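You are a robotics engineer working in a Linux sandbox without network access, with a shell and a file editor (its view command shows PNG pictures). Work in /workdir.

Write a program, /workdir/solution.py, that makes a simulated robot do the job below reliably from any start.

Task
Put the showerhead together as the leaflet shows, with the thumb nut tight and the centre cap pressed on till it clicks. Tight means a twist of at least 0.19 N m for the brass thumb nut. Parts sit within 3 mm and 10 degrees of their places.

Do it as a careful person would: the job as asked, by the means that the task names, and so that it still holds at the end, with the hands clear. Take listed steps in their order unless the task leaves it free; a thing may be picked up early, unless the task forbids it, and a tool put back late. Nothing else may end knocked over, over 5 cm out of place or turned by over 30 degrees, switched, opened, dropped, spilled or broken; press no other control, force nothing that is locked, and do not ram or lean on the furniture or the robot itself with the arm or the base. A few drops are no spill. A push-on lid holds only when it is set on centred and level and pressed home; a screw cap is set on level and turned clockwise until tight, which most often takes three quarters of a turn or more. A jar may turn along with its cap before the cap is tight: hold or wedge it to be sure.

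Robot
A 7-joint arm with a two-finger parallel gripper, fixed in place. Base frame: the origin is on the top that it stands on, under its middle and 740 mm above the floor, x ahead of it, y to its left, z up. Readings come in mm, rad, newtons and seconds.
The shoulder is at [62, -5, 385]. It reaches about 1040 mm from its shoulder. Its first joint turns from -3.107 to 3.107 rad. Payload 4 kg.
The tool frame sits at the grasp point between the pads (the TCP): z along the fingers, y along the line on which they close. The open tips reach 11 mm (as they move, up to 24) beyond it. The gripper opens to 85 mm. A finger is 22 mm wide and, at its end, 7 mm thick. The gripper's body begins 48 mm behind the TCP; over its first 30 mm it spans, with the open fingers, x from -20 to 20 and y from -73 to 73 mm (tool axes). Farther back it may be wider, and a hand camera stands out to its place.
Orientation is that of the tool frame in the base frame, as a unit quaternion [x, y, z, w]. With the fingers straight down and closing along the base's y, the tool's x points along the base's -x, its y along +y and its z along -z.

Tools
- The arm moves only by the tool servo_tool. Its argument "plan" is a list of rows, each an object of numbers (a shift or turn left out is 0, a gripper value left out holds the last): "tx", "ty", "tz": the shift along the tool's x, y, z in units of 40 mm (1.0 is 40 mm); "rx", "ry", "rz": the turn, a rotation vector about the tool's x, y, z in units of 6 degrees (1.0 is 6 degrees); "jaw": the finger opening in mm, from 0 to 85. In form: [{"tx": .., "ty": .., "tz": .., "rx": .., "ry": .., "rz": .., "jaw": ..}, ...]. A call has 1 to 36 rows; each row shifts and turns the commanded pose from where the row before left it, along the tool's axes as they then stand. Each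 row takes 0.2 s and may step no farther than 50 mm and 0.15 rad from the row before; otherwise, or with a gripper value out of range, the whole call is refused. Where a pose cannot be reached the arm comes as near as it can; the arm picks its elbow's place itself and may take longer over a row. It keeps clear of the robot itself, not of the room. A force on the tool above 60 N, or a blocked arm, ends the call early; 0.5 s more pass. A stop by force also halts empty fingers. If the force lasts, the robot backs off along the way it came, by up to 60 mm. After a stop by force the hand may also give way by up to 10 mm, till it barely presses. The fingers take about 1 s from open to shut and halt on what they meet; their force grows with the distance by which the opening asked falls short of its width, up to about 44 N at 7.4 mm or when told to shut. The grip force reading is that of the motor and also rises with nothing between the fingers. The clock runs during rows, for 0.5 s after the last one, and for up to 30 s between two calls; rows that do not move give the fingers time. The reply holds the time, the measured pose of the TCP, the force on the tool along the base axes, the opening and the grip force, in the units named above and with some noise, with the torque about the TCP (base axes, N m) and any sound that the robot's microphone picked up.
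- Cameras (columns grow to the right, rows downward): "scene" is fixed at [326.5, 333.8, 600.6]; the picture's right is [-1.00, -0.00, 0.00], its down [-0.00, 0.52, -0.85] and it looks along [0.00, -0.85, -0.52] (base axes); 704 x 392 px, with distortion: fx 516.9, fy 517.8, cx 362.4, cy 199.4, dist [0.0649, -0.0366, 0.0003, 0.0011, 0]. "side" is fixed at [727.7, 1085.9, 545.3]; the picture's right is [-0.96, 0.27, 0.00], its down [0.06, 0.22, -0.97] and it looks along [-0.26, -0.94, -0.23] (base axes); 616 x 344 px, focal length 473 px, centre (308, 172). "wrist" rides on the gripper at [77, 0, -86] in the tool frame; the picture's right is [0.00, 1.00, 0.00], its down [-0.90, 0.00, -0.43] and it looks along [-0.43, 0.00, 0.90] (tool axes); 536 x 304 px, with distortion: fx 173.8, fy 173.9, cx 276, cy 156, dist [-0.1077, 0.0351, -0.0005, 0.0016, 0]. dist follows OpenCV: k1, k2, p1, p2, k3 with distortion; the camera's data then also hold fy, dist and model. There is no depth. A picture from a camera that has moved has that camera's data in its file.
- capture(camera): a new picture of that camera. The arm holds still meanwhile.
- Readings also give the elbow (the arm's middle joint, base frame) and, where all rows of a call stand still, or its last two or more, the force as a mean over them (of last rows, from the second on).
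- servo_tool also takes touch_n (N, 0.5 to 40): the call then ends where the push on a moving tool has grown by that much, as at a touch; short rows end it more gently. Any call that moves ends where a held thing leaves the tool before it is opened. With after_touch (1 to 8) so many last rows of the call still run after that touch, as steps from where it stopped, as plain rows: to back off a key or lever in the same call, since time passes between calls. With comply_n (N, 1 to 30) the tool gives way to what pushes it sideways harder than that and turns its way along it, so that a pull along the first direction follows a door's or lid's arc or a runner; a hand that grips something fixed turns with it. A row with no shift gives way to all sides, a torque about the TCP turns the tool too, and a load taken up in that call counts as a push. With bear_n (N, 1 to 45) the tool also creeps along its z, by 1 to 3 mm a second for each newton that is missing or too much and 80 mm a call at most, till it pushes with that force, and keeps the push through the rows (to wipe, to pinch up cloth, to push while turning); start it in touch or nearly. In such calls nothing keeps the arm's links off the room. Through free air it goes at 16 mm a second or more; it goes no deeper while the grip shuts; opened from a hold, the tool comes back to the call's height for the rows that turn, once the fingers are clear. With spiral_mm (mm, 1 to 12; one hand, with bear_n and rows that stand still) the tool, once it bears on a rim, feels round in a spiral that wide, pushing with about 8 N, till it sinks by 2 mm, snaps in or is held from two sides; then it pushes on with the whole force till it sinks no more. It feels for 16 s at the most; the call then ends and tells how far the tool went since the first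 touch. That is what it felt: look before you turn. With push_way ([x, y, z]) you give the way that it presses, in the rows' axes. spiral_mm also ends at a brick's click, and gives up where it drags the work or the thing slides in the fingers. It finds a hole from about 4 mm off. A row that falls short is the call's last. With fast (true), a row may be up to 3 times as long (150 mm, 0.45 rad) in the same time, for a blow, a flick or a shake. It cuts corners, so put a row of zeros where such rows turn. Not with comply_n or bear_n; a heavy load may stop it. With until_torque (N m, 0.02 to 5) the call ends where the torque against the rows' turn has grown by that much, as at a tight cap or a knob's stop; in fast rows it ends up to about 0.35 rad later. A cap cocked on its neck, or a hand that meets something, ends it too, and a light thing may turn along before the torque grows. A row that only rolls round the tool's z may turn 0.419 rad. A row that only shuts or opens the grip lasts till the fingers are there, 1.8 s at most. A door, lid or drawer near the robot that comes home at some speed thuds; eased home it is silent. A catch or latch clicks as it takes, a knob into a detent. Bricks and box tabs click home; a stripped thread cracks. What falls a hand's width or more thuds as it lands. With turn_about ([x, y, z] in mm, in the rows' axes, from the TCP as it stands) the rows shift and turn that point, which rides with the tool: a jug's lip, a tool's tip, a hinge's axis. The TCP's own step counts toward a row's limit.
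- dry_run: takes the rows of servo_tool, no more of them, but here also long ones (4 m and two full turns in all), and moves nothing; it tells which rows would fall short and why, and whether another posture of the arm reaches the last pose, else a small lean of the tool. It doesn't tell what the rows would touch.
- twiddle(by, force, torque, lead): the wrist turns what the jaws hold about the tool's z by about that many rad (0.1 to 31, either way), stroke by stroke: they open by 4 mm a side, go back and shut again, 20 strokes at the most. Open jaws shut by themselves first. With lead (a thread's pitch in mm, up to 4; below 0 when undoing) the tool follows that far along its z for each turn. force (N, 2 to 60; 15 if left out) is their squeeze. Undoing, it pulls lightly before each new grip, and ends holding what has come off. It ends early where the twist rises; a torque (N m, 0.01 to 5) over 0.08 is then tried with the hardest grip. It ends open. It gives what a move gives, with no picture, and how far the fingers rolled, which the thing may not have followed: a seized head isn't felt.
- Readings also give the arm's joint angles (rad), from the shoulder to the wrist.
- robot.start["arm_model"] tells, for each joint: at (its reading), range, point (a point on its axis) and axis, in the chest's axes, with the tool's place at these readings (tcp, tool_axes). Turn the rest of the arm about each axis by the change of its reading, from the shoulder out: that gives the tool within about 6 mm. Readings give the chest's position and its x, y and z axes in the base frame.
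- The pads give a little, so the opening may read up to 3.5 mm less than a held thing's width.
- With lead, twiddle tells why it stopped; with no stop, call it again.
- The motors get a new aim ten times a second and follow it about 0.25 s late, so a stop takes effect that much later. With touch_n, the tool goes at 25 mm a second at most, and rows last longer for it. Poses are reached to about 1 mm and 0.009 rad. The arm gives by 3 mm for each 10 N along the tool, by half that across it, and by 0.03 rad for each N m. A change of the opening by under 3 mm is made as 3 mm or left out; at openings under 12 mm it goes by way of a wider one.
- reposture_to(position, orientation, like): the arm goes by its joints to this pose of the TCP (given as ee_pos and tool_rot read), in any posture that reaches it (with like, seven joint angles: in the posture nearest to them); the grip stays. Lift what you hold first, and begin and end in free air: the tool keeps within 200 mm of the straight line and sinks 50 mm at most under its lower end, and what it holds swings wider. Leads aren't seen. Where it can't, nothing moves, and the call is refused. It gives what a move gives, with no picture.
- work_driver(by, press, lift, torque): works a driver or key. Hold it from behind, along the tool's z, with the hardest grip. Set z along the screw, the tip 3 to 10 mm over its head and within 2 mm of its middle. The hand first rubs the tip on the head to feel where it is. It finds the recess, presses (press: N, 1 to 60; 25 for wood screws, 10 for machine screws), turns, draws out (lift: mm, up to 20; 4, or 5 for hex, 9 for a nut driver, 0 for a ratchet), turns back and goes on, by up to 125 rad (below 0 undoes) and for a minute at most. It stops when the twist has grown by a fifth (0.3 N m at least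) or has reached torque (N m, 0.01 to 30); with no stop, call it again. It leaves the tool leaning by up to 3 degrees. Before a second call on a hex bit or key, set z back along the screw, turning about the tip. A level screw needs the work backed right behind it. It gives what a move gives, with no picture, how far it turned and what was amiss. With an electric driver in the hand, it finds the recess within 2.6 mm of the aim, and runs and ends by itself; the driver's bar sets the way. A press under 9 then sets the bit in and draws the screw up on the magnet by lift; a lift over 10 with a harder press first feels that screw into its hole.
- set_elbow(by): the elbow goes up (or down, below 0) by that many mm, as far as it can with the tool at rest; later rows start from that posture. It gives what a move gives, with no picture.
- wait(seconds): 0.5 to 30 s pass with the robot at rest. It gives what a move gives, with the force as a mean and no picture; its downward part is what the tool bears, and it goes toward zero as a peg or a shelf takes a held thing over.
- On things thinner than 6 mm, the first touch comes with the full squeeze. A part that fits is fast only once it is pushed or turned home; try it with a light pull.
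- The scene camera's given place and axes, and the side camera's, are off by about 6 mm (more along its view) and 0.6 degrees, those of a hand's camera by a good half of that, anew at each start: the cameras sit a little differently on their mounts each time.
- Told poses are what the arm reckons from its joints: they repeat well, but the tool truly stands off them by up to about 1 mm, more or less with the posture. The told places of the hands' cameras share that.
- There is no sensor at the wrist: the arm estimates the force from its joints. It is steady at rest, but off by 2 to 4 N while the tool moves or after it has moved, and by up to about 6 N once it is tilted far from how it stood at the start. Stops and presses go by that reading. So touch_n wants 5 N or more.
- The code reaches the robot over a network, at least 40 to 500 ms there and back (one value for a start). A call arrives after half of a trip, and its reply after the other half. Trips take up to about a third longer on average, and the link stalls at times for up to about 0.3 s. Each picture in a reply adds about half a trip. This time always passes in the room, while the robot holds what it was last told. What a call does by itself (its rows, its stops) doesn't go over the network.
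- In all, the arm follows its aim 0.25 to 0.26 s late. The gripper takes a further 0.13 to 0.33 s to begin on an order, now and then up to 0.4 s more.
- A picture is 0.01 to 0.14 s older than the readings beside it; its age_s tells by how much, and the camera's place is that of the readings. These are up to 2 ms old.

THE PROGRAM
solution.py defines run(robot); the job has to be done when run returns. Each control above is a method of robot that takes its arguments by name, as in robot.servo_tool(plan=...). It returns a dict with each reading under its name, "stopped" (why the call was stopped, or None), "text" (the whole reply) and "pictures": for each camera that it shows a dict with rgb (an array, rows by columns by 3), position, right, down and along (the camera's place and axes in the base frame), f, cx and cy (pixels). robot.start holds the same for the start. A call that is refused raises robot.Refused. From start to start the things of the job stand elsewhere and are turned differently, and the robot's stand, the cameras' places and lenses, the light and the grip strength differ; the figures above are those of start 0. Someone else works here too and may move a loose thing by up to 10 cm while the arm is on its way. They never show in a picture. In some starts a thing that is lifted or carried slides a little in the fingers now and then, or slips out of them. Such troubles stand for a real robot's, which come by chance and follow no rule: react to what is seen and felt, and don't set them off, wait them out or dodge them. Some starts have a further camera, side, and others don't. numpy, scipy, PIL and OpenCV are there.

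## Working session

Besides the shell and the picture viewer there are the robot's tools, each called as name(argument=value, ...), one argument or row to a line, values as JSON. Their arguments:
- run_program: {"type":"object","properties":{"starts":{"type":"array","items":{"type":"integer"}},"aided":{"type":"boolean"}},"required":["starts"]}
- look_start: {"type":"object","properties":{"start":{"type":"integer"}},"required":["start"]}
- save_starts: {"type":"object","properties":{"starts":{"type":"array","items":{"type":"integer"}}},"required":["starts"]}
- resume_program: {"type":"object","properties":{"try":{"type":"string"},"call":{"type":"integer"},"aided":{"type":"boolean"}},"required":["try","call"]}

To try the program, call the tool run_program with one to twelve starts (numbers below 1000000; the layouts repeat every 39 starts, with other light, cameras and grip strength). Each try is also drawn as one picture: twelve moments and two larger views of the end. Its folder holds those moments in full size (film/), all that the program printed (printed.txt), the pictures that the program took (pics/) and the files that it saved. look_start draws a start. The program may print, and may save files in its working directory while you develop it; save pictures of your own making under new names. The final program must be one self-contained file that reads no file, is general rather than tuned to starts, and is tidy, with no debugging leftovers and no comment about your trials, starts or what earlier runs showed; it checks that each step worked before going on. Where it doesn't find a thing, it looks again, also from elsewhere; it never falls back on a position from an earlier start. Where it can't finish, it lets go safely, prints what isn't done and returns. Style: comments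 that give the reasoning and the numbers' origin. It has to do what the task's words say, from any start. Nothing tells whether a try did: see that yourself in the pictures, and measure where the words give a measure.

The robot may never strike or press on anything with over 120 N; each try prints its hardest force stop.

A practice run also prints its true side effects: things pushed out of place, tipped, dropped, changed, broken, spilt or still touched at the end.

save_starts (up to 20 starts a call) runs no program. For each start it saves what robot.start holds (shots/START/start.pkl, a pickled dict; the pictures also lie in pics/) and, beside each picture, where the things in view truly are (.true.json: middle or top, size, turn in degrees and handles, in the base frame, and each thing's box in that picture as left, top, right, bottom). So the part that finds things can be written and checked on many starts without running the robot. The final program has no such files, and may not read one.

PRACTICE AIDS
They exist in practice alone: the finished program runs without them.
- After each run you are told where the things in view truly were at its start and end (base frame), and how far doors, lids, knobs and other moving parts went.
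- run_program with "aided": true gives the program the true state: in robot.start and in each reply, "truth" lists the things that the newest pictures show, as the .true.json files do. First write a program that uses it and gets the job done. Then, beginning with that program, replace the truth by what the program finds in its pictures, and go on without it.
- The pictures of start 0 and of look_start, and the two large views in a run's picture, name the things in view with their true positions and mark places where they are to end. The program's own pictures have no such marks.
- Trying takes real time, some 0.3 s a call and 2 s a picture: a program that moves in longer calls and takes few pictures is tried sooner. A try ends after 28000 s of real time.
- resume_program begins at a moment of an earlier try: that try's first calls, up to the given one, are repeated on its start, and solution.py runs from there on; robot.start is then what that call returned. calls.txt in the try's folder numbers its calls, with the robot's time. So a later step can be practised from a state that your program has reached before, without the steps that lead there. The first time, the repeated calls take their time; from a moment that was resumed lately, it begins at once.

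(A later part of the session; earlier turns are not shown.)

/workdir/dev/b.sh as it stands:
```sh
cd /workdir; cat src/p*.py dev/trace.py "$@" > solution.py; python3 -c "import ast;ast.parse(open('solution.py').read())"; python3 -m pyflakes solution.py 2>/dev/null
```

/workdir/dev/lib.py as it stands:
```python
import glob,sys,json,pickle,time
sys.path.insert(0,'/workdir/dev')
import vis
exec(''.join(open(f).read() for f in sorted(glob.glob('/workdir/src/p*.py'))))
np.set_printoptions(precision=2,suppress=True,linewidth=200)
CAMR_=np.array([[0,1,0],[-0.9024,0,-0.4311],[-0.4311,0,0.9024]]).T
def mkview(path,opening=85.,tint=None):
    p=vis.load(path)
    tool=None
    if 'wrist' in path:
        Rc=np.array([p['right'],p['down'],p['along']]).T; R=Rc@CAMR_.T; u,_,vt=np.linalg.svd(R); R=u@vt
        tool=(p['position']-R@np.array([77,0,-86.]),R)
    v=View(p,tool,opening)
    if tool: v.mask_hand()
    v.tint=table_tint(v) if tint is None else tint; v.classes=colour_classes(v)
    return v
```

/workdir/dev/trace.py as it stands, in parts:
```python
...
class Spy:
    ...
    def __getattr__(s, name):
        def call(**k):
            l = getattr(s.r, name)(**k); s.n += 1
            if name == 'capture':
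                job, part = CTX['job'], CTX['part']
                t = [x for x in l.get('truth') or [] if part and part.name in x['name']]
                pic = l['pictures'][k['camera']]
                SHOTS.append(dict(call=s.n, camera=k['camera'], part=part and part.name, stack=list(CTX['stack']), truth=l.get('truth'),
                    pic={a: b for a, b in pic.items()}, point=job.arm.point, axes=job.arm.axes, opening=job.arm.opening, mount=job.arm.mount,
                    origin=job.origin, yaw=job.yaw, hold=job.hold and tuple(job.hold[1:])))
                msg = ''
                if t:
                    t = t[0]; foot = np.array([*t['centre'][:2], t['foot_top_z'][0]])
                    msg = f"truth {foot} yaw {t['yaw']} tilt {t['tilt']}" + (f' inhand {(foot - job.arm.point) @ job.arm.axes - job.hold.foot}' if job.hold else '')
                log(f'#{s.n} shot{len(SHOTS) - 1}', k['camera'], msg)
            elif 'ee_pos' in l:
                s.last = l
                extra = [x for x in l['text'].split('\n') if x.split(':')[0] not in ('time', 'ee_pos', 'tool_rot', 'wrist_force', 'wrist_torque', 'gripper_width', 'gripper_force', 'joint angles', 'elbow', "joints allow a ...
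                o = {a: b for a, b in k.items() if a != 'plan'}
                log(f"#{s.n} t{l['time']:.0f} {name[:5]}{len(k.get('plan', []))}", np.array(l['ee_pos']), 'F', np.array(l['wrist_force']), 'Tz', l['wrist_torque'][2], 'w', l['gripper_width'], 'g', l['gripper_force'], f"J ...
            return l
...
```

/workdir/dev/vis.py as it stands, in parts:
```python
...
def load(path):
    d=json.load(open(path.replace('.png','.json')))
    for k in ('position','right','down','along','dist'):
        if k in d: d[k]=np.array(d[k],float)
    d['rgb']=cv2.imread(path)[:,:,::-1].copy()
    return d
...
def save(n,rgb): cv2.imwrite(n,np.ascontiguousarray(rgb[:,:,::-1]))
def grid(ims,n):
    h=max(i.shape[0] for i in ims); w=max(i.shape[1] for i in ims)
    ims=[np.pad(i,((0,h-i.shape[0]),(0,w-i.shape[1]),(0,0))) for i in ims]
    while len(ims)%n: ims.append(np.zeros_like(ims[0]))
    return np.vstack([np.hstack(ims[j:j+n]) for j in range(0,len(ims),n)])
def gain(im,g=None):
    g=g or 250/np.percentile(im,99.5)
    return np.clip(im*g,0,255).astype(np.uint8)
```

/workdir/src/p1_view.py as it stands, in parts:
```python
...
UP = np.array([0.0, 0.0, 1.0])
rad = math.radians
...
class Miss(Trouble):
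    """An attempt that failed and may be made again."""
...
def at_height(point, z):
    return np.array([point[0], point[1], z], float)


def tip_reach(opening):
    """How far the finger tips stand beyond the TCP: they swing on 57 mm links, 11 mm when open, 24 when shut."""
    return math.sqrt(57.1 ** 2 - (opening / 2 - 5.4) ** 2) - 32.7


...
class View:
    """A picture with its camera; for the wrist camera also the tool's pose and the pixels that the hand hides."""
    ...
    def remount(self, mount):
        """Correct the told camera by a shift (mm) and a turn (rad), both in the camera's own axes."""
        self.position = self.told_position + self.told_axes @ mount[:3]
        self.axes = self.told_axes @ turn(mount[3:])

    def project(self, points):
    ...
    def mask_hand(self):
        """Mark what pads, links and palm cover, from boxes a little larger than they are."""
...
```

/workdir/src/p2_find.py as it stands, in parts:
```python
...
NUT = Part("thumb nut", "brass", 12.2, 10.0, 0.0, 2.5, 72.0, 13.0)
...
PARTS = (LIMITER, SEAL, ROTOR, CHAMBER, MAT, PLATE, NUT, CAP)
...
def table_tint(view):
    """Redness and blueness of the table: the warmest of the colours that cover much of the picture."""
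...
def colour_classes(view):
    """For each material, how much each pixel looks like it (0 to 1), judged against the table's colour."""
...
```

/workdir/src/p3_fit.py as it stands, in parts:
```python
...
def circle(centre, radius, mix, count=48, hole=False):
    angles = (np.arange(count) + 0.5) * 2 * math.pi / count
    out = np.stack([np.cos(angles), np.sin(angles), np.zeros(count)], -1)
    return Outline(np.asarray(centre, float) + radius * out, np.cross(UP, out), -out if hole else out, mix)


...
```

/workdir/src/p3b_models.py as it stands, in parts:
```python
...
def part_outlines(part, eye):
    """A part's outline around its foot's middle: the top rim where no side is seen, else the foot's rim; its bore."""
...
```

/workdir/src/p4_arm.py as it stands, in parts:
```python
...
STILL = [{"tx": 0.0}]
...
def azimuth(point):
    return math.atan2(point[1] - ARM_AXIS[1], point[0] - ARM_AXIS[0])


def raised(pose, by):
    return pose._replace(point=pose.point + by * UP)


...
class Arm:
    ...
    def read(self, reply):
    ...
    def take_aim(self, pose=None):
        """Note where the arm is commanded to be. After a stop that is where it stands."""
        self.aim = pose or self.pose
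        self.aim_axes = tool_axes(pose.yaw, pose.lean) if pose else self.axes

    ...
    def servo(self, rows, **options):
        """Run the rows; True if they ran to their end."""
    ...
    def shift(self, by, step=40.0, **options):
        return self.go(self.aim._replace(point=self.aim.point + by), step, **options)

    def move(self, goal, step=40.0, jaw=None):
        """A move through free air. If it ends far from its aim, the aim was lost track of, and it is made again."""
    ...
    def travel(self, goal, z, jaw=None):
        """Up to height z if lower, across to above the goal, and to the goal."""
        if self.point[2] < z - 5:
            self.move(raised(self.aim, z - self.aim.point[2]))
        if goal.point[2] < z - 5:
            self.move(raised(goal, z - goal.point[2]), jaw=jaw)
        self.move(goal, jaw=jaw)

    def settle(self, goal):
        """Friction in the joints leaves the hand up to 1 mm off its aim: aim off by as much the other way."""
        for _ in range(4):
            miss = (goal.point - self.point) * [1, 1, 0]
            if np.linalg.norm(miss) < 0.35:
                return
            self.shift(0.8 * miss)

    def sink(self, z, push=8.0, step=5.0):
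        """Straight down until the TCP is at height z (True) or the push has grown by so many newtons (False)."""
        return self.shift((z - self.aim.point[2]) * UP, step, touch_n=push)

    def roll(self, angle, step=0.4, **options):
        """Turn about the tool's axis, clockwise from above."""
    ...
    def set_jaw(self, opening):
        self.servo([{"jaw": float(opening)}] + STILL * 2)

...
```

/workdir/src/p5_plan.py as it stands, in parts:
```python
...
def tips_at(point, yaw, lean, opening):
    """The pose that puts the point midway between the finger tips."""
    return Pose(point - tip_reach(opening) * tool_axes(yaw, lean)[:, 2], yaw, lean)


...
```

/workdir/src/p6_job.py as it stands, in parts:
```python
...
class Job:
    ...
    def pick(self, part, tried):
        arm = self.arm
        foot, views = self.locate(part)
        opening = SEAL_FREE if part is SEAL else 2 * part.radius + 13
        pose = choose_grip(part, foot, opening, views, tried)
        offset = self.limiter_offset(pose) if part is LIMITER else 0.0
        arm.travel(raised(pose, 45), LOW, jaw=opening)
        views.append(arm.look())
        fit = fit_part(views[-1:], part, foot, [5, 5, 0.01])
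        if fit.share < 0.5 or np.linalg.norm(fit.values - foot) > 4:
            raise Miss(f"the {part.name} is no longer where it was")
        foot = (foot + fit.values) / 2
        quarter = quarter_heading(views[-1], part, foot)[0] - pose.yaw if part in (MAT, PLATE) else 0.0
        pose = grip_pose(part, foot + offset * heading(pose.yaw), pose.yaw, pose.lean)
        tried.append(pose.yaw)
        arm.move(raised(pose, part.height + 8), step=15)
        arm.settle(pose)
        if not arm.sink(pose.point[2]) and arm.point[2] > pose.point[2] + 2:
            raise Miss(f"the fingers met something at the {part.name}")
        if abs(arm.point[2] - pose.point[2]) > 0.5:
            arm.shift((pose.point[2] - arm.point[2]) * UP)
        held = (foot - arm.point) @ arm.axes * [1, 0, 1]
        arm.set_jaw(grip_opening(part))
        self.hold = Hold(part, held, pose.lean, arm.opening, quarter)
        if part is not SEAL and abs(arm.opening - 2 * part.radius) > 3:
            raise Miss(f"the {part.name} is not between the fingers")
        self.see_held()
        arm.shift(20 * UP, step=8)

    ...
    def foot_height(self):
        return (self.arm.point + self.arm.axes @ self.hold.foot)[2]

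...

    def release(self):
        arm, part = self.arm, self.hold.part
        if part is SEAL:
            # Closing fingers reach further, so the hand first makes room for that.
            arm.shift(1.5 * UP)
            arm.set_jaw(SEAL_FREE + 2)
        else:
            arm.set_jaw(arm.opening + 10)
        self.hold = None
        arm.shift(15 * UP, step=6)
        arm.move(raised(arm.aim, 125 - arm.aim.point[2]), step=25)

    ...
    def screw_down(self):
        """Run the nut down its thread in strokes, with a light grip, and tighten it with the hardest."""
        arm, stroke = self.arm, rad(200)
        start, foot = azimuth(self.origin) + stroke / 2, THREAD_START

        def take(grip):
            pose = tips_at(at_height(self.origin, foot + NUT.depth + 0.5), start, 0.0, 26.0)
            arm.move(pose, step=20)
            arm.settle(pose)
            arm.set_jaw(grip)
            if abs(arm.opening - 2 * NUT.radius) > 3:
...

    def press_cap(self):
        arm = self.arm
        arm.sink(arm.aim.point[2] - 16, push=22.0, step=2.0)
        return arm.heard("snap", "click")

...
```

```bash
cd /workdir; grep -v "< spot" runs/019_start4/log.txt | cut -c1-190 | sed -n '/> fit nozzle mat/,$p' | grep -E "shot|<|>|!|stopped|t3[4-9][0-9]|t4[0-9][0-9]" | sed "s/the force on the tool changed.*//" | tail -n 135; grep "stopped" runs/019_start4/log.txt | tail -4 | cut -c130-700
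```

```text
 < bring 10.86
 > lower 10.86 
  #202 t291 servo7 [ 318.6 -455.7   82.8] F [0.5 0.7 2. ] Tz 0.27 w 57.5 g 21.4 J3 -0.16 J7 -1.10 e652 {'touch_n': 8.0} ["stopped in row 7: 
  < foot_height 63.50
 > release 
 > feel_top nozzle mat 
  #211 t306 servo8 [ 318.2 -459.1   92. ] F [1.2 0.  1.6] Tz 0.25 w 17.6 g 0.0 J3 -0.74 J7 0.60 e596 {'touch_n': 10.0} ["stopped in row 7: 
 < feel_top 67.70
> fit face plate 
 > pick face plate [] 
  > locate face plate 
   #215 shot35 wrist truth [ 436. -736.   20.] yaw 105.0 tilt 0
   #217 shot36 wrist truth [ 436. -736.   20.] yaw 105.0 tilt 0
   < fit_part Fit([ 436.25 -738.55    0.  ],0.33,0.28)
   < fit_part Fit([ 435.77 -735.31   20.  ],0.99,0.10)
  < locate [[ 435.77 -735.31   20.  ],[view,view]]
  < choose_grip P([ 432.47 -729.58   38.67],-60,20)
  #220 shot37 wrist truth [ 436. -736.   20.] yaw 105.0 tilt 0
  < fit_part Fit([ 435.96 -735.7    20.  ],0.81,0.13)
  < quarter_heading [0.27,0.65]
  > see_held 
   #228 shot38 wrist truth [ 437. -736.   20.] yaw 105.0 tilt 0 inhand [ 1.   -0.51  0.71]
   < fit_part Fit([ 436.5  -735.65   20.32],0.76,0.21)
  < see_held [[ 0.45 -0.25 20.07],0.76]
 > bring 
  < placing_yaw 11.42
  > see_held 
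   #232 shot39 wrist truth [ 380. -424.   94.] yaw 100.0 tilt 0 inhand [ 0.14 -0.14  0.89]
   < fit_part Fit([ 379.83 -423.38   94.79],0.41,0.20)
  < see_held [[-0.34 -0.25 19.78],0.41]
 < bring 11.42
 > lower 11.42 
  #237 t340 servo7 [ 316.2 -453.4   89.4] F [ 0.5 -0.6 -0.1] Tz 0.13 w 56.8 g 20.4 J3 0.04 J7 -0.86 e675 {'touch_n': 8.0} ["stopped in row 7: 
  < foot_height 70.69
  #238 t348 servo10 [ 314.8 -452.2   85.9] F [ 1.1 -1.  -0.3] Tz 0.12 w 56.8 g 21.2 J3 0.14 J7 -0.87 e671 {'bear_n': 12.0, 'spiral_mm': 4.0, 'push_way': [-0.34131036481179866, -0.00245805813
  < foot_height 67.40
 > release 
  #239 t350 servo3 [ 314.8 -452.2   85.8] F [ 1.2 -1.  -1.4] Tz 0.13 w 67.2 g 0.1 J3 0.14 J7 -0.87 e671  
  #240 t351 servo3 [ 314.9 -452.1  100.4] F [-0.6 -0.5 -0.7] Tz 0.15 w 67.2 g 0.1 J3 0.11 J7 -0.86 e682  
  #241 t352 servo1 [ 314.8 -452.2  124.8] F [0.  0.8 0. ] Tz 0.03 w 67.2 g 0.0 J3 0.03 J7 -0.84 e700  
 > feel_top face plate 
  #242 t355 servo11 [ 318.2 -459.   124.6] F [ 1.6 -1.6 -1.7] Tz 0.12 w 18.3 g 0.1 J3 -0.85 J7 0.57 e603  
  #243 t356 servo1 [ 318.2 -459.   124.5] F [ 1.6 -0.9 -1.9] Tz 0.14 w 18.3 g 0.1 J3 -0.85 J7 0.57 e603  
  #244 t357 servo1 [ 318.2 -458.   124.8] F [ 1.2 -1.5 -1.5] Tz 0.12 w 18.3 g 0.0 J3 -0.85 J7 0.57 e603  
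  #245 t358 servo1 [ 319.  -459.   124.5] F [ 1.4 -1.1 -1.2] Tz 0.13 w 18.3 g 0.1 J3 -0.85 J7 0.57 e603  
  #246 t359 servo1 [ 317.8 -457.8  124.7] F [ 1.7 -0.9 -1.2] Tz 0.17 w 18.3 g 0.1 J3 -0.85 J7 0.57 e603  
  #247 t361 servo3 [ 318.3 -458.1  101.4] F [2.9 0.7 1. ] Tz 0.22 w 18.3 g 0.1 J3 -0.82 J7 0.55 e591 {'touch_n': 8.0} 
  #248 t363 servo8 [ 319.  -458.9   95.8] F [2.4 1.7 2. ] Tz 0.24 w 18.3 g 0.2 J3 -0.81 J7 0.55 e588 {'touch_n': 10.0} ["stopped in row 7: 
  #249 t364 servo2 [ 318.2 -458.2  135.5] F [ 1.6  0.8 -1.9] Tz 0.23 w 18.3 g 0.1 J3 -0.84 J7 0.59 e612  
 < feel_top 71.52
> fit thumb nut 
 > pick thumb nut [] 
  > locate thumb nut 
   #250 t366 servo4 [ 318.7 -458.2  290.2] F [ 1.1 -0.1 -0.3] Tz 0.14 w 18.3 g 0.1 J3 -0.99 J7 0.72 e676  
   #251 t369 servo11 [ 218.2 -386.3  289.7] F [ 2.5 -0.2  0.1] Tz 0.19 w 84.8 g 0.1 J3 -0.73 J7 -0.36 e759  
   #252 shot40 wrist truth [ 208. -365.    0.] yaw 54.0 tilt 0
   #253 t372 servo4 [ 202.8 -351.   149.6] F [ 2.  -0.2  0. ] Tz 0.17 w 85.3 g 0.0 J3 -0.53 J7 -0.57 e720  
   #254 shot41 wrist truth [ 208. -365.    0.] yaw 54.0 tilt 0
   < fit_part Fit([ 208.11 -364.14   -0.  ],0.67,0.27)
  < locate [[ 208.11 -364.14   -0.  ],[view,view]]
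  < choose_grip P([ 208.11 -364.14   26.49],-25,0)
  #255 t374 servo6 [ 207.  -363.1  149.8] F [ 0.9 -1.   0.6] Tz 0.19 w 37.9 g 0.0 J3 -0.73 J7 0.01 e698  
  #256 t375 servo2 [ 207.5 -362.9   70.7] F [ 2.2 -0.2  0.2] Tz 0.15 w 37.9 g 0.0 J3 -0.54 J7 -0.17 e654  
  #257 shot42 wrist truth [ 208. -365.    0.] yaw 54.0 tilt 0
  < fit_part Fit([ 209.03 -364.48   -0.  ],0.61,0.17)
  #258 t377 servo2 [ 207.6 -363.4   44. ] F [1.3 0.4 1.3] Tz 0.19 w 37.9 g 0.1 J3 -0.46 J7 -0.22 e638  
  #259 t378 servo1 [ 208.6 -364.    44.3] F [1.2 0.5 1. ] Tz 0.25 w 37.9 g 0.1 J3 -0.46 J7 -0.22 e637  
  #260 t379 servo4 [ 208.5 -363.6   25.9] F [1.3 0.3 0. ] Tz 0.2 w 37.9 g 0.0 J3 -0.43 J7 -0.29 e623 {'touch_n': 8.0} 
  #261 t380 servo1 [ 208.5 -363.9   26.4] F [1.4 0.1 0. ] Tz 0.18 w 37.9 g 0.1 J3 -0.43 J7 -0.29 e624  
  #262 t382 servo3 [ 208.5 -363.9   26.4] F [1.3 0.1 0.3] Tz 0.19 w 25.6 g 26.5 J3 -0.43 J7 -0.29 e624  
  > see_held 
   #263 shot43 wrist truth [ 209. -364.    0.] yaw 54.0 tilt 0 inhand [ 0.21 -0.21 -0.  ]
   < fit_part Fit([ 208.99 -362.85   -0.  ],0.69,0.54)
  < see_held [[-0.07 -1.25 26.4 ],0.69]
  #264 t384 servo3 [ 208.6 -363.9   46.9] F [ 2.3 -0.9 -1.2] Tz 0.12 w 25.6 g 26.9 J3 -0.48 J7 -0.24 e637  
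 > bring 
  < placing_yaw 5.24
  #265 t385 servo2 [ 208.7 -364.1  121.2] F [ 0.4  0.  -1.7] Tz 0.19 w 25.2 g 25.7 J3 -0.67 J7 -0.06 e683  
  #266 t387 servo5 [ 267.9 -407.9  121.3] F [ 2.  -1.3 -0.6] Tz 0.16 w 25.2 g 26.0 J3 -0.55 J7 -0.51 e671  
  > see_held 
   #267 shot44 wrist truth [ 268. -408.   91.] yaw 16.0 tilt 1 inhand [-0.19 -0.11  3.9 ]
   < fit_part Fit([ 269.21 -408.36   94.9 ],0.33,0.23)
  < see_held [[ 0.96 -0.96 26.4 ],0.33]
  #268 t389 servo2 [ 317.7 -456.9  120.6] F [ 3.3 -0.1 -1.1] Tz 0.16 w 25.2 g 25.4 J3 -0.55 J7 -0.46 e639  
 < bring 5.24
 > lower 5.24 
  #269 t390 servo1 [ 317.8 -458.7  121. ] F [ 3.   0.3 -1.3] Tz 0.14 w 25.2 g 25.7 J3 -0.55 J7 -0.46 e638  
  #270 t391 servo1 [ 318.9 -458.3  121.9] F [ 3.  -0.1 -1.9] Tz 0.11 w 25.2 g 25.7 J3 -0.55 J7 -0.46 e638  
  #271 t392 servo1 [ 318.5 -458.4  121.5] F [ 3.5 -0.1 -1.4] Tz -0.03 w 25.2 g 25.9 J3 -0.57 J7 -0.47 e636  
  #272 t394 servo9 [ 318.1 -459.4  109. ] F [ 1.8 -1.   0.4] Tz 0.14 w 25.2 g 26.0 J3 -0.56 J7 -0.48 e630 {'touch_n': 8.0} ["stopped in row 8: 
  < foot_height 82.60
  #273 t412 servo10 [ 318.6 -460.   106.2] F [-2.8  4.   8.8] Tz 0.19 w 25.2 g 33.7 J3 -0.52 J7 -0.45 e627 {'bear_n': 12.0, 'spiral_mm': 4.0, 'push_way': [-0.0009990410007227532, -0.00173380
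  < foot_height 79.80
 > release 
  #274 t414 servo3 [ 318.6 -460.   106.2] F [ 2.3 -1.1 -1.3] Tz 0.17 w 35.1 g 0.2 J3 -0.52 J7 -0.45 e628  
  #275 t415 servo3 [ 320.2 -461.5  117. ] F [ 2.5  0.6 -1.1] Tz 0.15 w 35.1 g 0.0 J3 -0.53 J7 -0.43 e633  
  #276 t416 servo1 [ 321.  -462.   121.3] F [ 2.  -0.3 -0.6] Tz 0.15 w 35.1 g 0.0 J3 -0.53 J7 -0.43 e635  
  #277 t417 servo2 [ 321.1 -462.   121.1] F [ 2.  -0.2 -0.7] Tz 0.17 w 35.1 g 0.1 J3 -0.53 J7 -0.43 e635  
  #278 t418 servo1 [ 318.1 -460.2  125.5] F [ 1.7 -0.5 -0.4] Tz 0.15 w 35.1 g 0.0 J3 -0.54 J7 -0.42 e638  
 > screw_down 
  #279 t422 servo14 [ 317.6 -458.7  135.3] F [ 2.3 -0.5  0.9] Tz 0.19 w 38.4 g 0.0 J3 -0.93 J7 1.07 e597  
  #280 t423 servo2 [ 318.3 -458.4  105.8] F [ 0.9 -0.9  0. ] Tz 0.04 w 38.4 g 0.0 J3 -0.89 J7 1.04 e582  
  #281 t425 servo3 [ 318.9 -459.1  106.2] F [ 3.4 -1.8 -0.6] Tz 0.09 w 26.0 g 16.8 J3 -0.89 J7 1.04 e582  
  #282 t426 servo1 [ 318.9 -459.1  106.2] F [ 2.9 -0.7  3. ] Tz 0.07 w 26.0 g 17.4 J3 -0.89 J7 1.04 e582  
  #283 t427 servo9 [ 318.8 -459.5  104.9] F [ 3.5 -1.1 -1.2] Tz 0.05 w 25.2 g 19.9 J3 -0.57 J7 0.75 e625 {'until_torque': 0.13} ['stopped in row 3: the torque grew by the amount asked; the c
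  #284 t429 servo3 [ 318.7 -459.5  104.8] F [ 2.5 -0.9 -1.3] Tz 0.09 w 38.4 g 0.1 J3 -0.58 J7 0.75 e624  
  #285 t431 servo4 [ 318.2 -459.2   98.6] F [ 2.3  0.6 -1.7] Tz 0.18 w 38.4 g 0.1 J3 -0.67 J7 1.18 e610  
  #286 t432 servo1 [ 318.  -457.9   98.3] F [ 2.6  0.2 -1.6] Tz 0.14 w 38.4 g 0.0 J3 -0.67 J7 1.17 e610  
  #287 t433 servo1 [ 319.3 -459.1   98.7] F [ 2.   0.4 -1.5] Tz 0.15 w 38.4 g 0.0 J3 -0.67 J7 1.18 e609  
  #288 t434 servo1 [ 318.1 -459.    98.4] F [ 2.3  0.2 -1.2] Tz 0.16 w 38.4 g 0.1 J3 -0.67 J7 1.18 e610  
  #289 t434 servo1 [ 318.  -457.9   98.6] F [ 2.3 -0.4 -1. ] Tz 0.07 w 38.4 g 0.0 J3 -0.67 J7 1.17 e610  
  #290 t436 servo3 [ 318.7 -458.9   98.8] F [ 3.7 -2.3 -1.2] Tz 0.12 w 25.2 g 35.7 J3 -0.67 J7 1.17 e610  
  #291 t444 servo30 [ 318.5 -460.2   98.5] F [ 3.2 -6.1 -0.5] Tz 0.15 w 25.2 g 35.4 J3 -0.26 J7 -0.23 e644 {'until_torque': 0.3} 
  #292 t446 servo3 [ 318.5 -460.2   98.4] F [ 1.8 -1.2 -0.2] Tz 0.18 w 37.9 g 0.0 J3 -0.26 J7 -0.23 e644  
  #293 t449 servo14 [ 318.2 -458.4   98.7] F [ 1.4 -1.1  1.9] Tz 0.16 w 37.9 g 0.2 J3 -0.67 J7 1.18 e611  
  #294 t451 servo3 [ 318.8 -458.9   98.8] F [ 2.8 -2.6  1.7] Tz 0.19 w 25.6 g 35.6 J3 -0.67 J7 1.17 e611  
  #295 t458 servo30 [ 318.2 -460.2   98.4] F [ 3.3 -5.3  0.3] Tz 0.15 w 25.6 g 35.5 J3 -0.25 J7 -0.23 e645 {'until_torque': 0.3} 
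  #296 t461 servo3 [ 318.2 -460.2   98.3] F [ 1.8 -0.6  0.6] Tz 0.25 w 38.4 g 0.0 J3 -0.25 J7 -0.23 e645  
  #297 t462 servo2 [ 318.3 -458.   134.9] F [ 1.8 -0.8 -1.4] Tz 0.15 w 38.4 g 0.1 J3 -0.27 J7 -0.21 e665  
 < screw_down False
 > feel_top thumb nut 
  #298 t464 servo10 [ 318.2 -458.1  124.9] F [ 0.9 -0.9  1. ] Tz 0.19 w 13.2 g 0.0 J3 -0.56 J7 0.77 e639  
  #299 t465 servo1 [ 318.4 -458.2  125.3] F [ 0.9 -0.9  0.9] Tz 0.2 w 13.2 g 0.1 J3 -0.56 J7 0.77 e639  
  #300 t466 servo1 [ 318.4 -459.1  125.1] F [ 0.8 -0.6  0.6] Tz 0.18 w 13.2 g 0.2 J3 -0.56 J7 0.77 e639  
  #301 t467 servo1 [ 318.4 -459.2  125.3] F [ 0.8 -0.5  0.6] Tz 0.18 w 13.2 g 0.1 J3 -0.56 J7 0.77 e639  
  #302 t468 servo1 [ 318.4 -458.4  125.2] F [ 0.5 -0.8  0.3] Tz 0.08 w 13.2 g 0.1 J3 -0.56 J7 0.77 e639  
  #303 t470 servo2 [ 318.8 -458.5  112.6] F [0.3 0.  0.8] Tz 0.14 w 13.2 g 0.0 J3 -0.55 J7 0.76 e632 {'touch_n': 8.0} 
  #304 t471 servo8 [ 318.8 -458.6  112.6] F [0.1 0.3 0.8] Tz 0.24 w 13.2 g 0.1 J3 -0.55 J7 0.77 e632 {'touch_n': 10.0} ["stopped in row 4: 
  #305 t472 servo1 [ 318.1 -458.3  134.6] F [ 1.1 -1.  -0.7] Tz 0.1 w 13.2 g 0.0 J3 -0.57 J7 0.78 e645  
 < feel_top 88.21
!  fit Trouble('the thumb nut is not home')
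> let_go 
 #306 t473 servo1 [ 318.6 -457.7  150. ] F [ 0.5 -1.2 -0.4] Tz 0.13 w 13.2 g 0.0 J3 -0.58 J7 0.79 e654  
#307 t476 servo10 [ 312.1 -446.1  150.2] F [ 1.9  0.  -1.5] Tz 0.21 w 85.3 g 0.1 J3 -0.27 J7 -0.21 e681  
#308 shot45 wrist truth [ 318. -459.   78.] yaw 156.0 tilt 0
in row 7: the force on the tool changed by as much as was asked; the commanded pose now lies on the row's line, as far along as the tool got"]
ped in row 8: the force on the tool changed by as much as was asked; the commanded pose now lies on the row's line, as far along as the tool got"]
'stopped in row 3: the torque grew by the amount asked; the commanded pose is now the measured one']
in row 4: the force on the tool changed by as much as was asked; the commanded pose now lies on the row's line, as far along as the tool got"]
```

```bash
cd /workdir; grep "spiral_mm" runs/019_start4/log.txt | sed 's/.*push_way[^}]*}//' ; cat > dev/sh.py <<'EOF'
exec(open('/workdir/dev/lib.py').read())
def shots(run):
    S=pickle.load(open(run+'/shots.pkl','rb'))
    return S
def mk(s,classes=True,mount=None):
    v=View(s['pic'],(s['point'],s['axes']) if s['camera']=='wrist' else None,s['opening'])
    if v.tool: v.remount(s['mount'] if mount is None else mount); v.mask_hand()
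    if classes: v.tint=table_tint(v); v.classes=colour_classes(v)
    return v
def partof(s): return [p for p in PARTS if p.name==s['part']][0]
def truth(s,name=None):
    t=[x for x in s['truth'] or [] if (name or s['part']) in x['name']]
    return (np.array([*t[0]['centre'][:2],t[0]['foot_top_z'][0]]),t[0]) if t else (None,None)
def draw(v,outs,o,A,h,size=340):
    px=v.project(o); x0,y0=px[0]-h,px[1]-h; k=size/(2*h)
    M=np.array([[k,0,-(x0)*k],[0,k,-(y0)*k]]); im=cv2.warpAffine(vis.gain(v.rgb),M,(size,size),flags=cv2.INTER_CUBIC)
    for ol in outs:
        if len(ol.points):
            for p in v.project(o+ol.points@A.T): cv2.circle(im,(int(round((p[0]-x0)*k)),int(round((p[1]-y0)*k))),1,(255,0,255),-1)
    return im
EOF
cat > dev/t7.py <<'EOF'
exec(open('/workdir/dev/sh.py').read())
tiles=[]
for s in shots(sys.argv[1]):
    if s['stack'][-1:]==['see_held']:
        v=mk(s,False); p=partof(s); e=s['point']+s['axes']@s['hold'][0]
        tiles.append(draw(v,part_outlines(p,v.position-e),e+UP*0,np.eye(3),p.radius*1.5+14))
vis.save('dev/a.png',vis.grid(tiles,4))
EOF
python3 dev/t7.py runs/019_start4
```

```text
 ['the tool went since the first touch: [-1.5, 1.1, -3.2]', 'stopped in row 10: it sank and bears again, or is held from two sides; the commanded pose is now the measured one']
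 ['the tool went since the first touch: [0.4, -0.4, -2.7]']
```

View /workdir/dev/a.png

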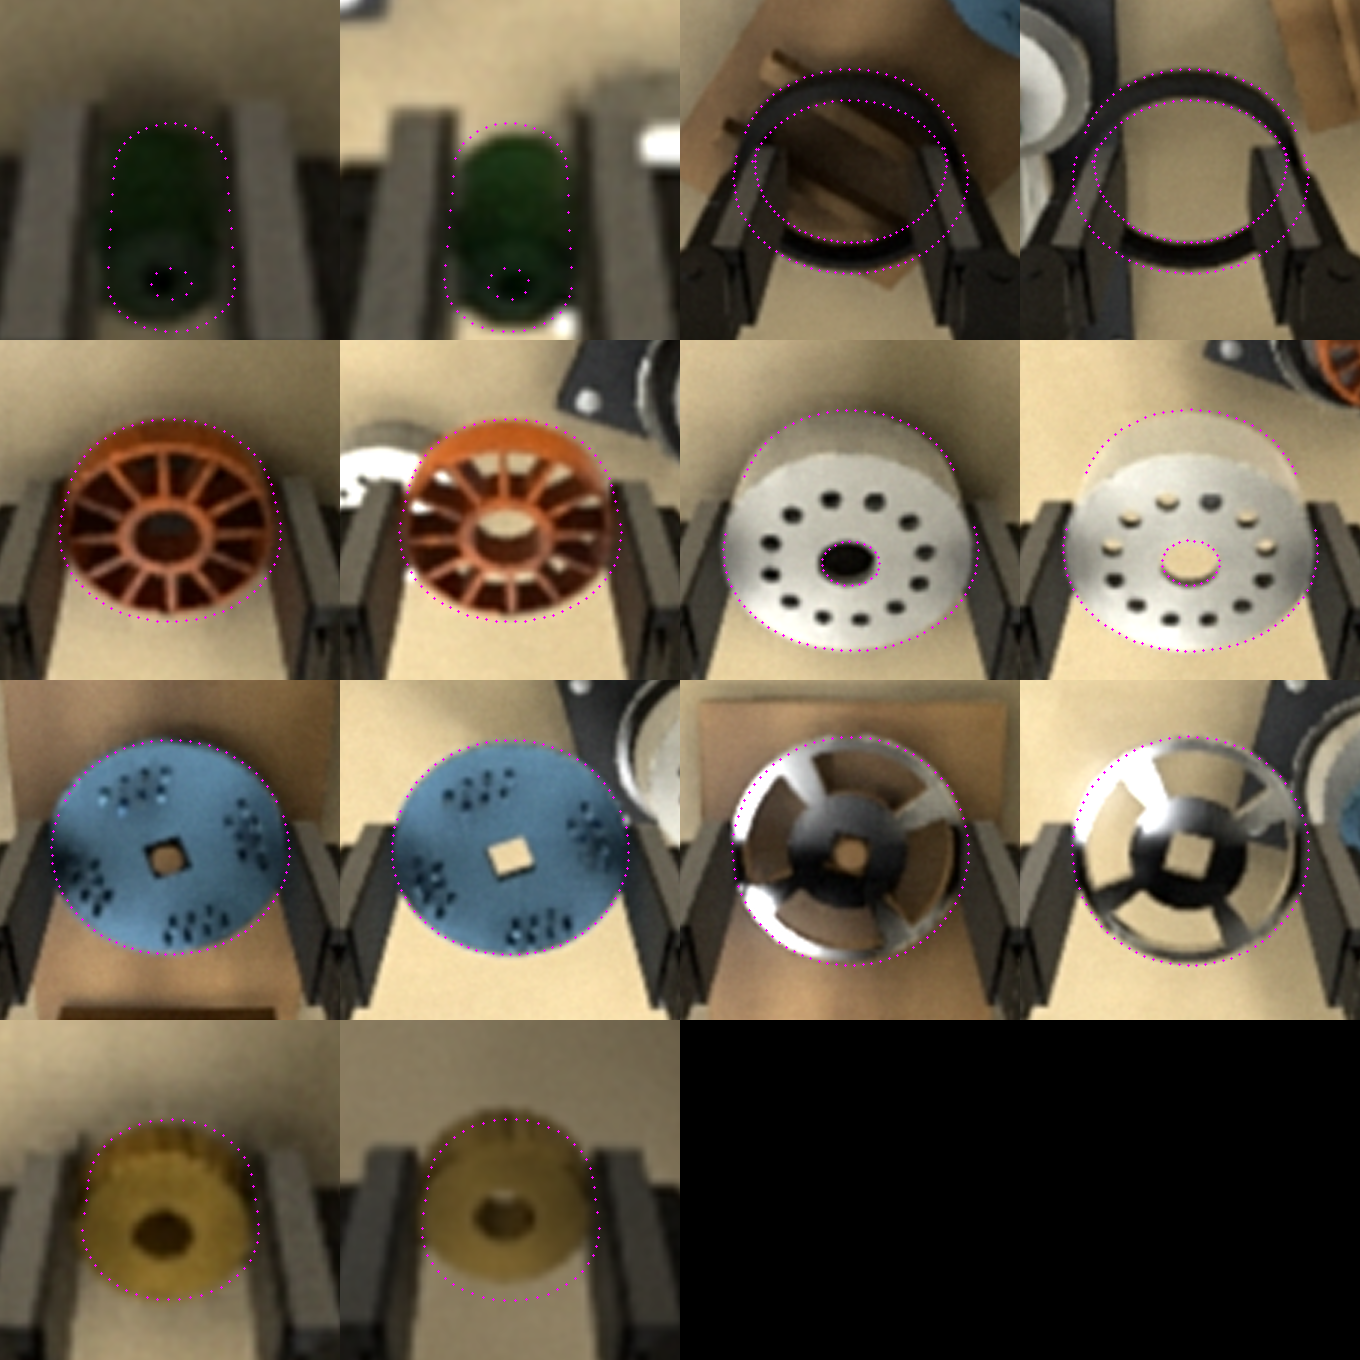

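```bash
cd /workdir; python3 - <<'EOF'
s=open('src/p4_arm.py').read()
s=s.replace(s[s.index('    def settle'):s.index('    def sink')],'')
open('src/p4_arm.py','w').write(s)
s=open('src/p6_job.py').read()
s=s.replace('''        arm.settle(pose)
        if not arm.sink(pose.point[2]) and''','''        if not arm.sink(pose.point[2]) and''')
old=s[s.index("        arm.settle(pose)\n        if part.seat"):s.index("    def release")]
s=s.replace(old,'''        arm.sink(pose.point[2] - 6, step=4.0)
        if self.foot_height() > seat[2] + near:
            arm.servo(STILL * 10, bear_n=12.0, spiral_mm=4.0, push_way=[float(v) for v in -UP @ arm.axes])
            arm.take_aim()
        if self.foot_height() > seat[2] + 7:
            raise Miss(f"the {part.name} does not go down to its seat")

''')
s=s.replace('''        arm.settle(pose)
        arm.sink(pose.point[2] + 6, step=10) and arm.sink(pose.point[2] - 12, push, step=2.5)
        height = arm.point[2] + tip_reach(arm.opening)* -1
''','''        arm.sink(pose.point[2] - 12, push, step=4.0)
        height = arm.point[2] - tip_reach(arm.opening)
''')
old=s[s.index("        arm, stroke = self.arm, rad(200)"):s.index("    def press_cap")]
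s=s.replace(old,'''        arm, stroke = self.arm, rad(220)
        pose = tips_at(at_height(self.origin, NUT.seat + NUT.depth + 1.5), azimuth(self.origin) + stroke / 2, 0.0, 26.0)
        arm.travel(pose, 135, jaw=38)
        stops = 0
        for _ in range(22):
            arm.set_jaw(0 if stops else 21)
            if abs(arm.opening - 2 * NUT.radius) > 3:
                raise Miss("the thumb nut is not on the post")
            arm.shift(-1.0 * UP)
            free = arm.roll(stroke, step=0.1 if stops else 0.4, until_torque=0.3 if stops else 0.2)
            stops = 0 if free else stops + 1
            arm.set_jaw(38)
            if stops == 3:
                break
            if free:
                arm.roll(-stroke)
            arm.move(pose)
        arm.move(raised(arm.aim, 135 - arm.aim.point[2]), step=25)
        return stops == 3

''')
open('src/p6_job.py','w').write(s)
EOF
sed -i "s/\['the force on the tool changed.*//" dev/trace.py
python3 - <<'EOF'
s=open('/workdir/dev/trace.py').read()
s=s.replace("o = {a: b for a, b in k.items() if a != 'plan'}","o = {a: b for a, b in k.items() if a not in ('plan', 'push_way')}; extra = [x.split('; the commanded')[0].replace('the force on the tool changed by as much as was asked', 'touch') for x in extra]")
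open('/workdir/dev/trace.py','w').write(s)
EOF
sh dev/b.sh
```

```text
(no output)
```

run_program(
  starts=[0,9,13,14],
  aided=true,
)

```text
start 0: the program ran to its end; ended at 493 s after 320 calls; force stops 0; side effects: none; picture: runs/020_start0/film.png
truly, at the start (base frame, mm): green flow limiter middle [392.0, -426.0, 10.0], turned 19.0 degrees; black seal middle [331.0, -507.0, 20.0], turned 113.0 degrees; orange rotor middle [294.0, -393.0, 5.0], turned -46.0 degrees; white spray chamber middle [74.0, -309.0, 11.0], turned 171.0 degrees; blue nozzle mat middle [362.0, -579.0, 25.0], turned 133.0 degrees; chrome face plate middle [392.0, -651.0, 22.0], turned 98.0 degrees; brass thumb nut middle [200.0, -216.0, 5.0], turned -126.0 degrees; white centre cap middle [202.0, -302.0, 7.0], turned -97.0 degrees
truly, at the end (base frame, mm): black seal middle [212.0, -424.0, 39.0], turned -137.0 degrees; white spray chamber middle [212.0, -424.0, 53.0], turned -144.0 degrees; blue nozzle mat middle [212.0, -424.0, 68.0], turned 99.0 degrees; chrome face plate middle [212.0, -424.0, 70.0], turned 99.0 degrees; brass thumb nut middle [212.0, -424.0, 77.0], turned -161.0 degrees; white centre cap middle [212.0, -424.0, 90.0], turned -116.0 degrees; oak peg board middle [362.0, -578.0, 13.0], turned 113.0 degrees; leaflet middle [-8.0, -686.0, 133.0], turned 119.0 degrees
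The showerhead is put together.

start 9: the program ran to its end; ended at 247 s after 182 calls; force stops 0; side effects: none; picture: runs/020_start9/film.png
truly, at the start (base frame, mm): green flow limiter middle [204.0, -230.0, 10.0], turned -110.0 degrees; black seal middle [370.0, -511.0, 20.0], turned 157.0 degrees; orange rotor middle [191.0, -482.0, 5.0], turned 76.0 degrees; white spray chamber middle [108.0, -176.0, 11.0], turned 10.0 degrees; blue nozzle mat middle [441.0, -542.0, 25.0], turned 177.0 degrees; chrome face plate middle [513.0, -572.0, 22.0], turned 142.0 degrees; brass thumb nut middle [90.0, -305.0, 5.0], turned 159.0 degrees; white centre cap middle [309.0, -248.0, 7.0], turned -152.0 degrees; oak peg board middle [441.0, -542.0, 13.0], turned 157.0 degrees; leaflet middle [-21.0, -572.0, 133.0], turned 147.0 degrees
truly, at the end (base frame, mm): green flow limiter middle [268.0, -357.0, 41.0], turned -155.0 degrees; black seal middle [283.0, -354.0, 39.0], turned -123.0 degrees; orange rotor middle [282.0, -354.0, 55.0], turned 66.0 degrees; white spray chamber middle [283.0, -353.0, 54.0], turned 25.0 degrees; blue nozzle mat middle [383.0, -421.0, 5.0], turned -179.0 degrees; chrome face plate middle [513.0, -572.0, 22.0], turned 142.0 degrees; brass thumb nut middle [90.0, -305.0, 5.0], turned 159.0 degrees; white centre cap middle [309.0, -248.0, 7.0], turned -152.0 degrees; oak peg board middle [441.0, -542.0, 13.0], turned 157.0 degrees; leaflet middle [-21.0, -572.0, 133.0], turned 147.0 degrees
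solution.py:261: RuntimeWarning: invalid value encountered in divide
  along = (end - start) / np.linalg.norm(end - start)
Stopped: the nozzle mat could not be fitted. Not fitted: nozzle mat, face plate, thumb nut, centre cap.

start 13: the program crashed; ended at 159 s after 122 calls; force stops 0; side effects: none; picture: runs/020_start13/film.png
truly, at the start (base frame, mm): green flow limiter middle [737.0, 129.0, 10.0], turned -39.0 degrees; black seal middle [383.0, 323.0, 20.0], turned -14.0 degrees; orange rotor middle [457.0, 229.0, 5.0], turned -60.0 degrees; white spray chamber middle [823.0, 408.0, 11.0], turned -22.0 degrees; blue nozzle mat middle [307.0, 342.0, 25.0], turned 6.0 degrees; chrome face plate middle [231.0, 361.0, 22.0], turned -29.0 degrees; brass thumb nut middle [566.0, 393.0, 5.0], turned -119.0 degrees; white centre cap middle [666.0, 168.0, 7.0], turned 131.0 degrees
truly, at the end (base frame, mm): green flow limiter middle [559.0, 263.0, 41.0], turned 9.0 degrees; black seal middle [383.0, 323.0, 20.0], turned -14.0 degrees; orange rotor middle [457.0, 229.0, 5.0], turned -60.0 degrees; white spray chamber middle [823.0, 408.0, 11.0], turned -22.0 degrees; blue nozzle mat middle [307.0, 342.0, 25.0], turned 6.0 degrees; chrome face plate middle [231.0, 361.0, 22.0], turned -29.0 degrees; brass thumb nut middle [566.0, 393.0, 5.0], turned -119.0 degrees; white centre cap middle [666.0, 168.0, 7.0], turned 131.0 degrees; oak peg board middle [307.0, 342.0, 13.0], turned -14.0 degrees; leaflet middle [486.0, 557.0, 133.0], turned -3.0 degrees
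Stopped: the seal could not be fitted. Not fitted: seal, rotor, spray chamber, nozzle mat, face plate, thumb nut, centre cap.
Traceback (most recent call last):
  File "solution.py", line 1043, in run
    _run(Spy(robot))
    ~~~~^^^^^^^^^^^^
  File "solution.py", line 974, in run
    job.look_at(job.origin, LOW)
    ~~~~~~~~~~~^^^^^^^^^^^^^^^^^
  File "solution.py", line 715, in look_at
    self.arm.travel(pose, z, jaw=85)
    ~~~~~~~~~~~~~~~^^^^^^^^^^^^^^^^^
  File "solution.py", line 563, in travel
    self.move(goal, jaw=jaw)
    ~~~~~~~~~^^^^^^^^^^^^^^^
  File "solution.py", line 555, in move
    raise Miss("the arm does not reach its pose")
<run_path>.Miss: the arm does not reach its pose

start 14: the program ran to its end; ended at 209 s after 119 calls; force stops 0; side effects: none; picture: runs/020_start14/film.png
truly, at the start (base frame, mm): green flow limiter middle [411.0, 238.0, 10.0], turned -150.0 degrees; black seal middle [727.0, 160.0, 20.0], turned 143.0 degrees; orange rotor middle [527.0, 285.0, 5.0], turned -24.0 degrees; white spray chamber middle [613.0, -4.0, 11.0], turned -109.0 degrees; blue nozzle mat middle [789.0, 113.0, 25.0], turned 163.0 degrees; chrome face plate middle [851.0, 66.0, 22.0], turned 128.0 degrees; brass thumb nut middle [571.0, 214.0, 5.0], turned -174.0 degrees; white centre cap middle [511.0, 183.0, 7.0], turned -22.0 degrees
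truly, at the end (base frame, mm): green flow limiter middle [591.0, 87.0, 41.0], turned 48.0 degrees; black seal middle [600.0, 99.0, 39.0], turned -106.0 degrees; orange rotor middle [600.0, 100.0, 55.0], turned -51.0 degrees; white spray chamber middle [600.0, 101.0, 54.0], turned -70.0 degrees; blue nozzle mat middle [789.0, 113.0, 25.0], turned 163.0 degrees; chrome face plate middle [851.0, 66.0, 22.0], turned 128.0 degrees; brass thumb nut middle [571.0, 214.0, 5.0], turned -174.0 degrees; white centre cap middle [511.0, 183.0, 7.0], turned -22.0 degrees; oak peg board middle [789.0, 113.0, 13.0], turned 143.0 degrees; leaflet middle [529.0, -220.0, 133.0], turned 179.0 degrees
Stopped: the spray chamber is not home. Not fitted: spray chamber, nozzle mat, face plate, thumb nut, centre cap.
```

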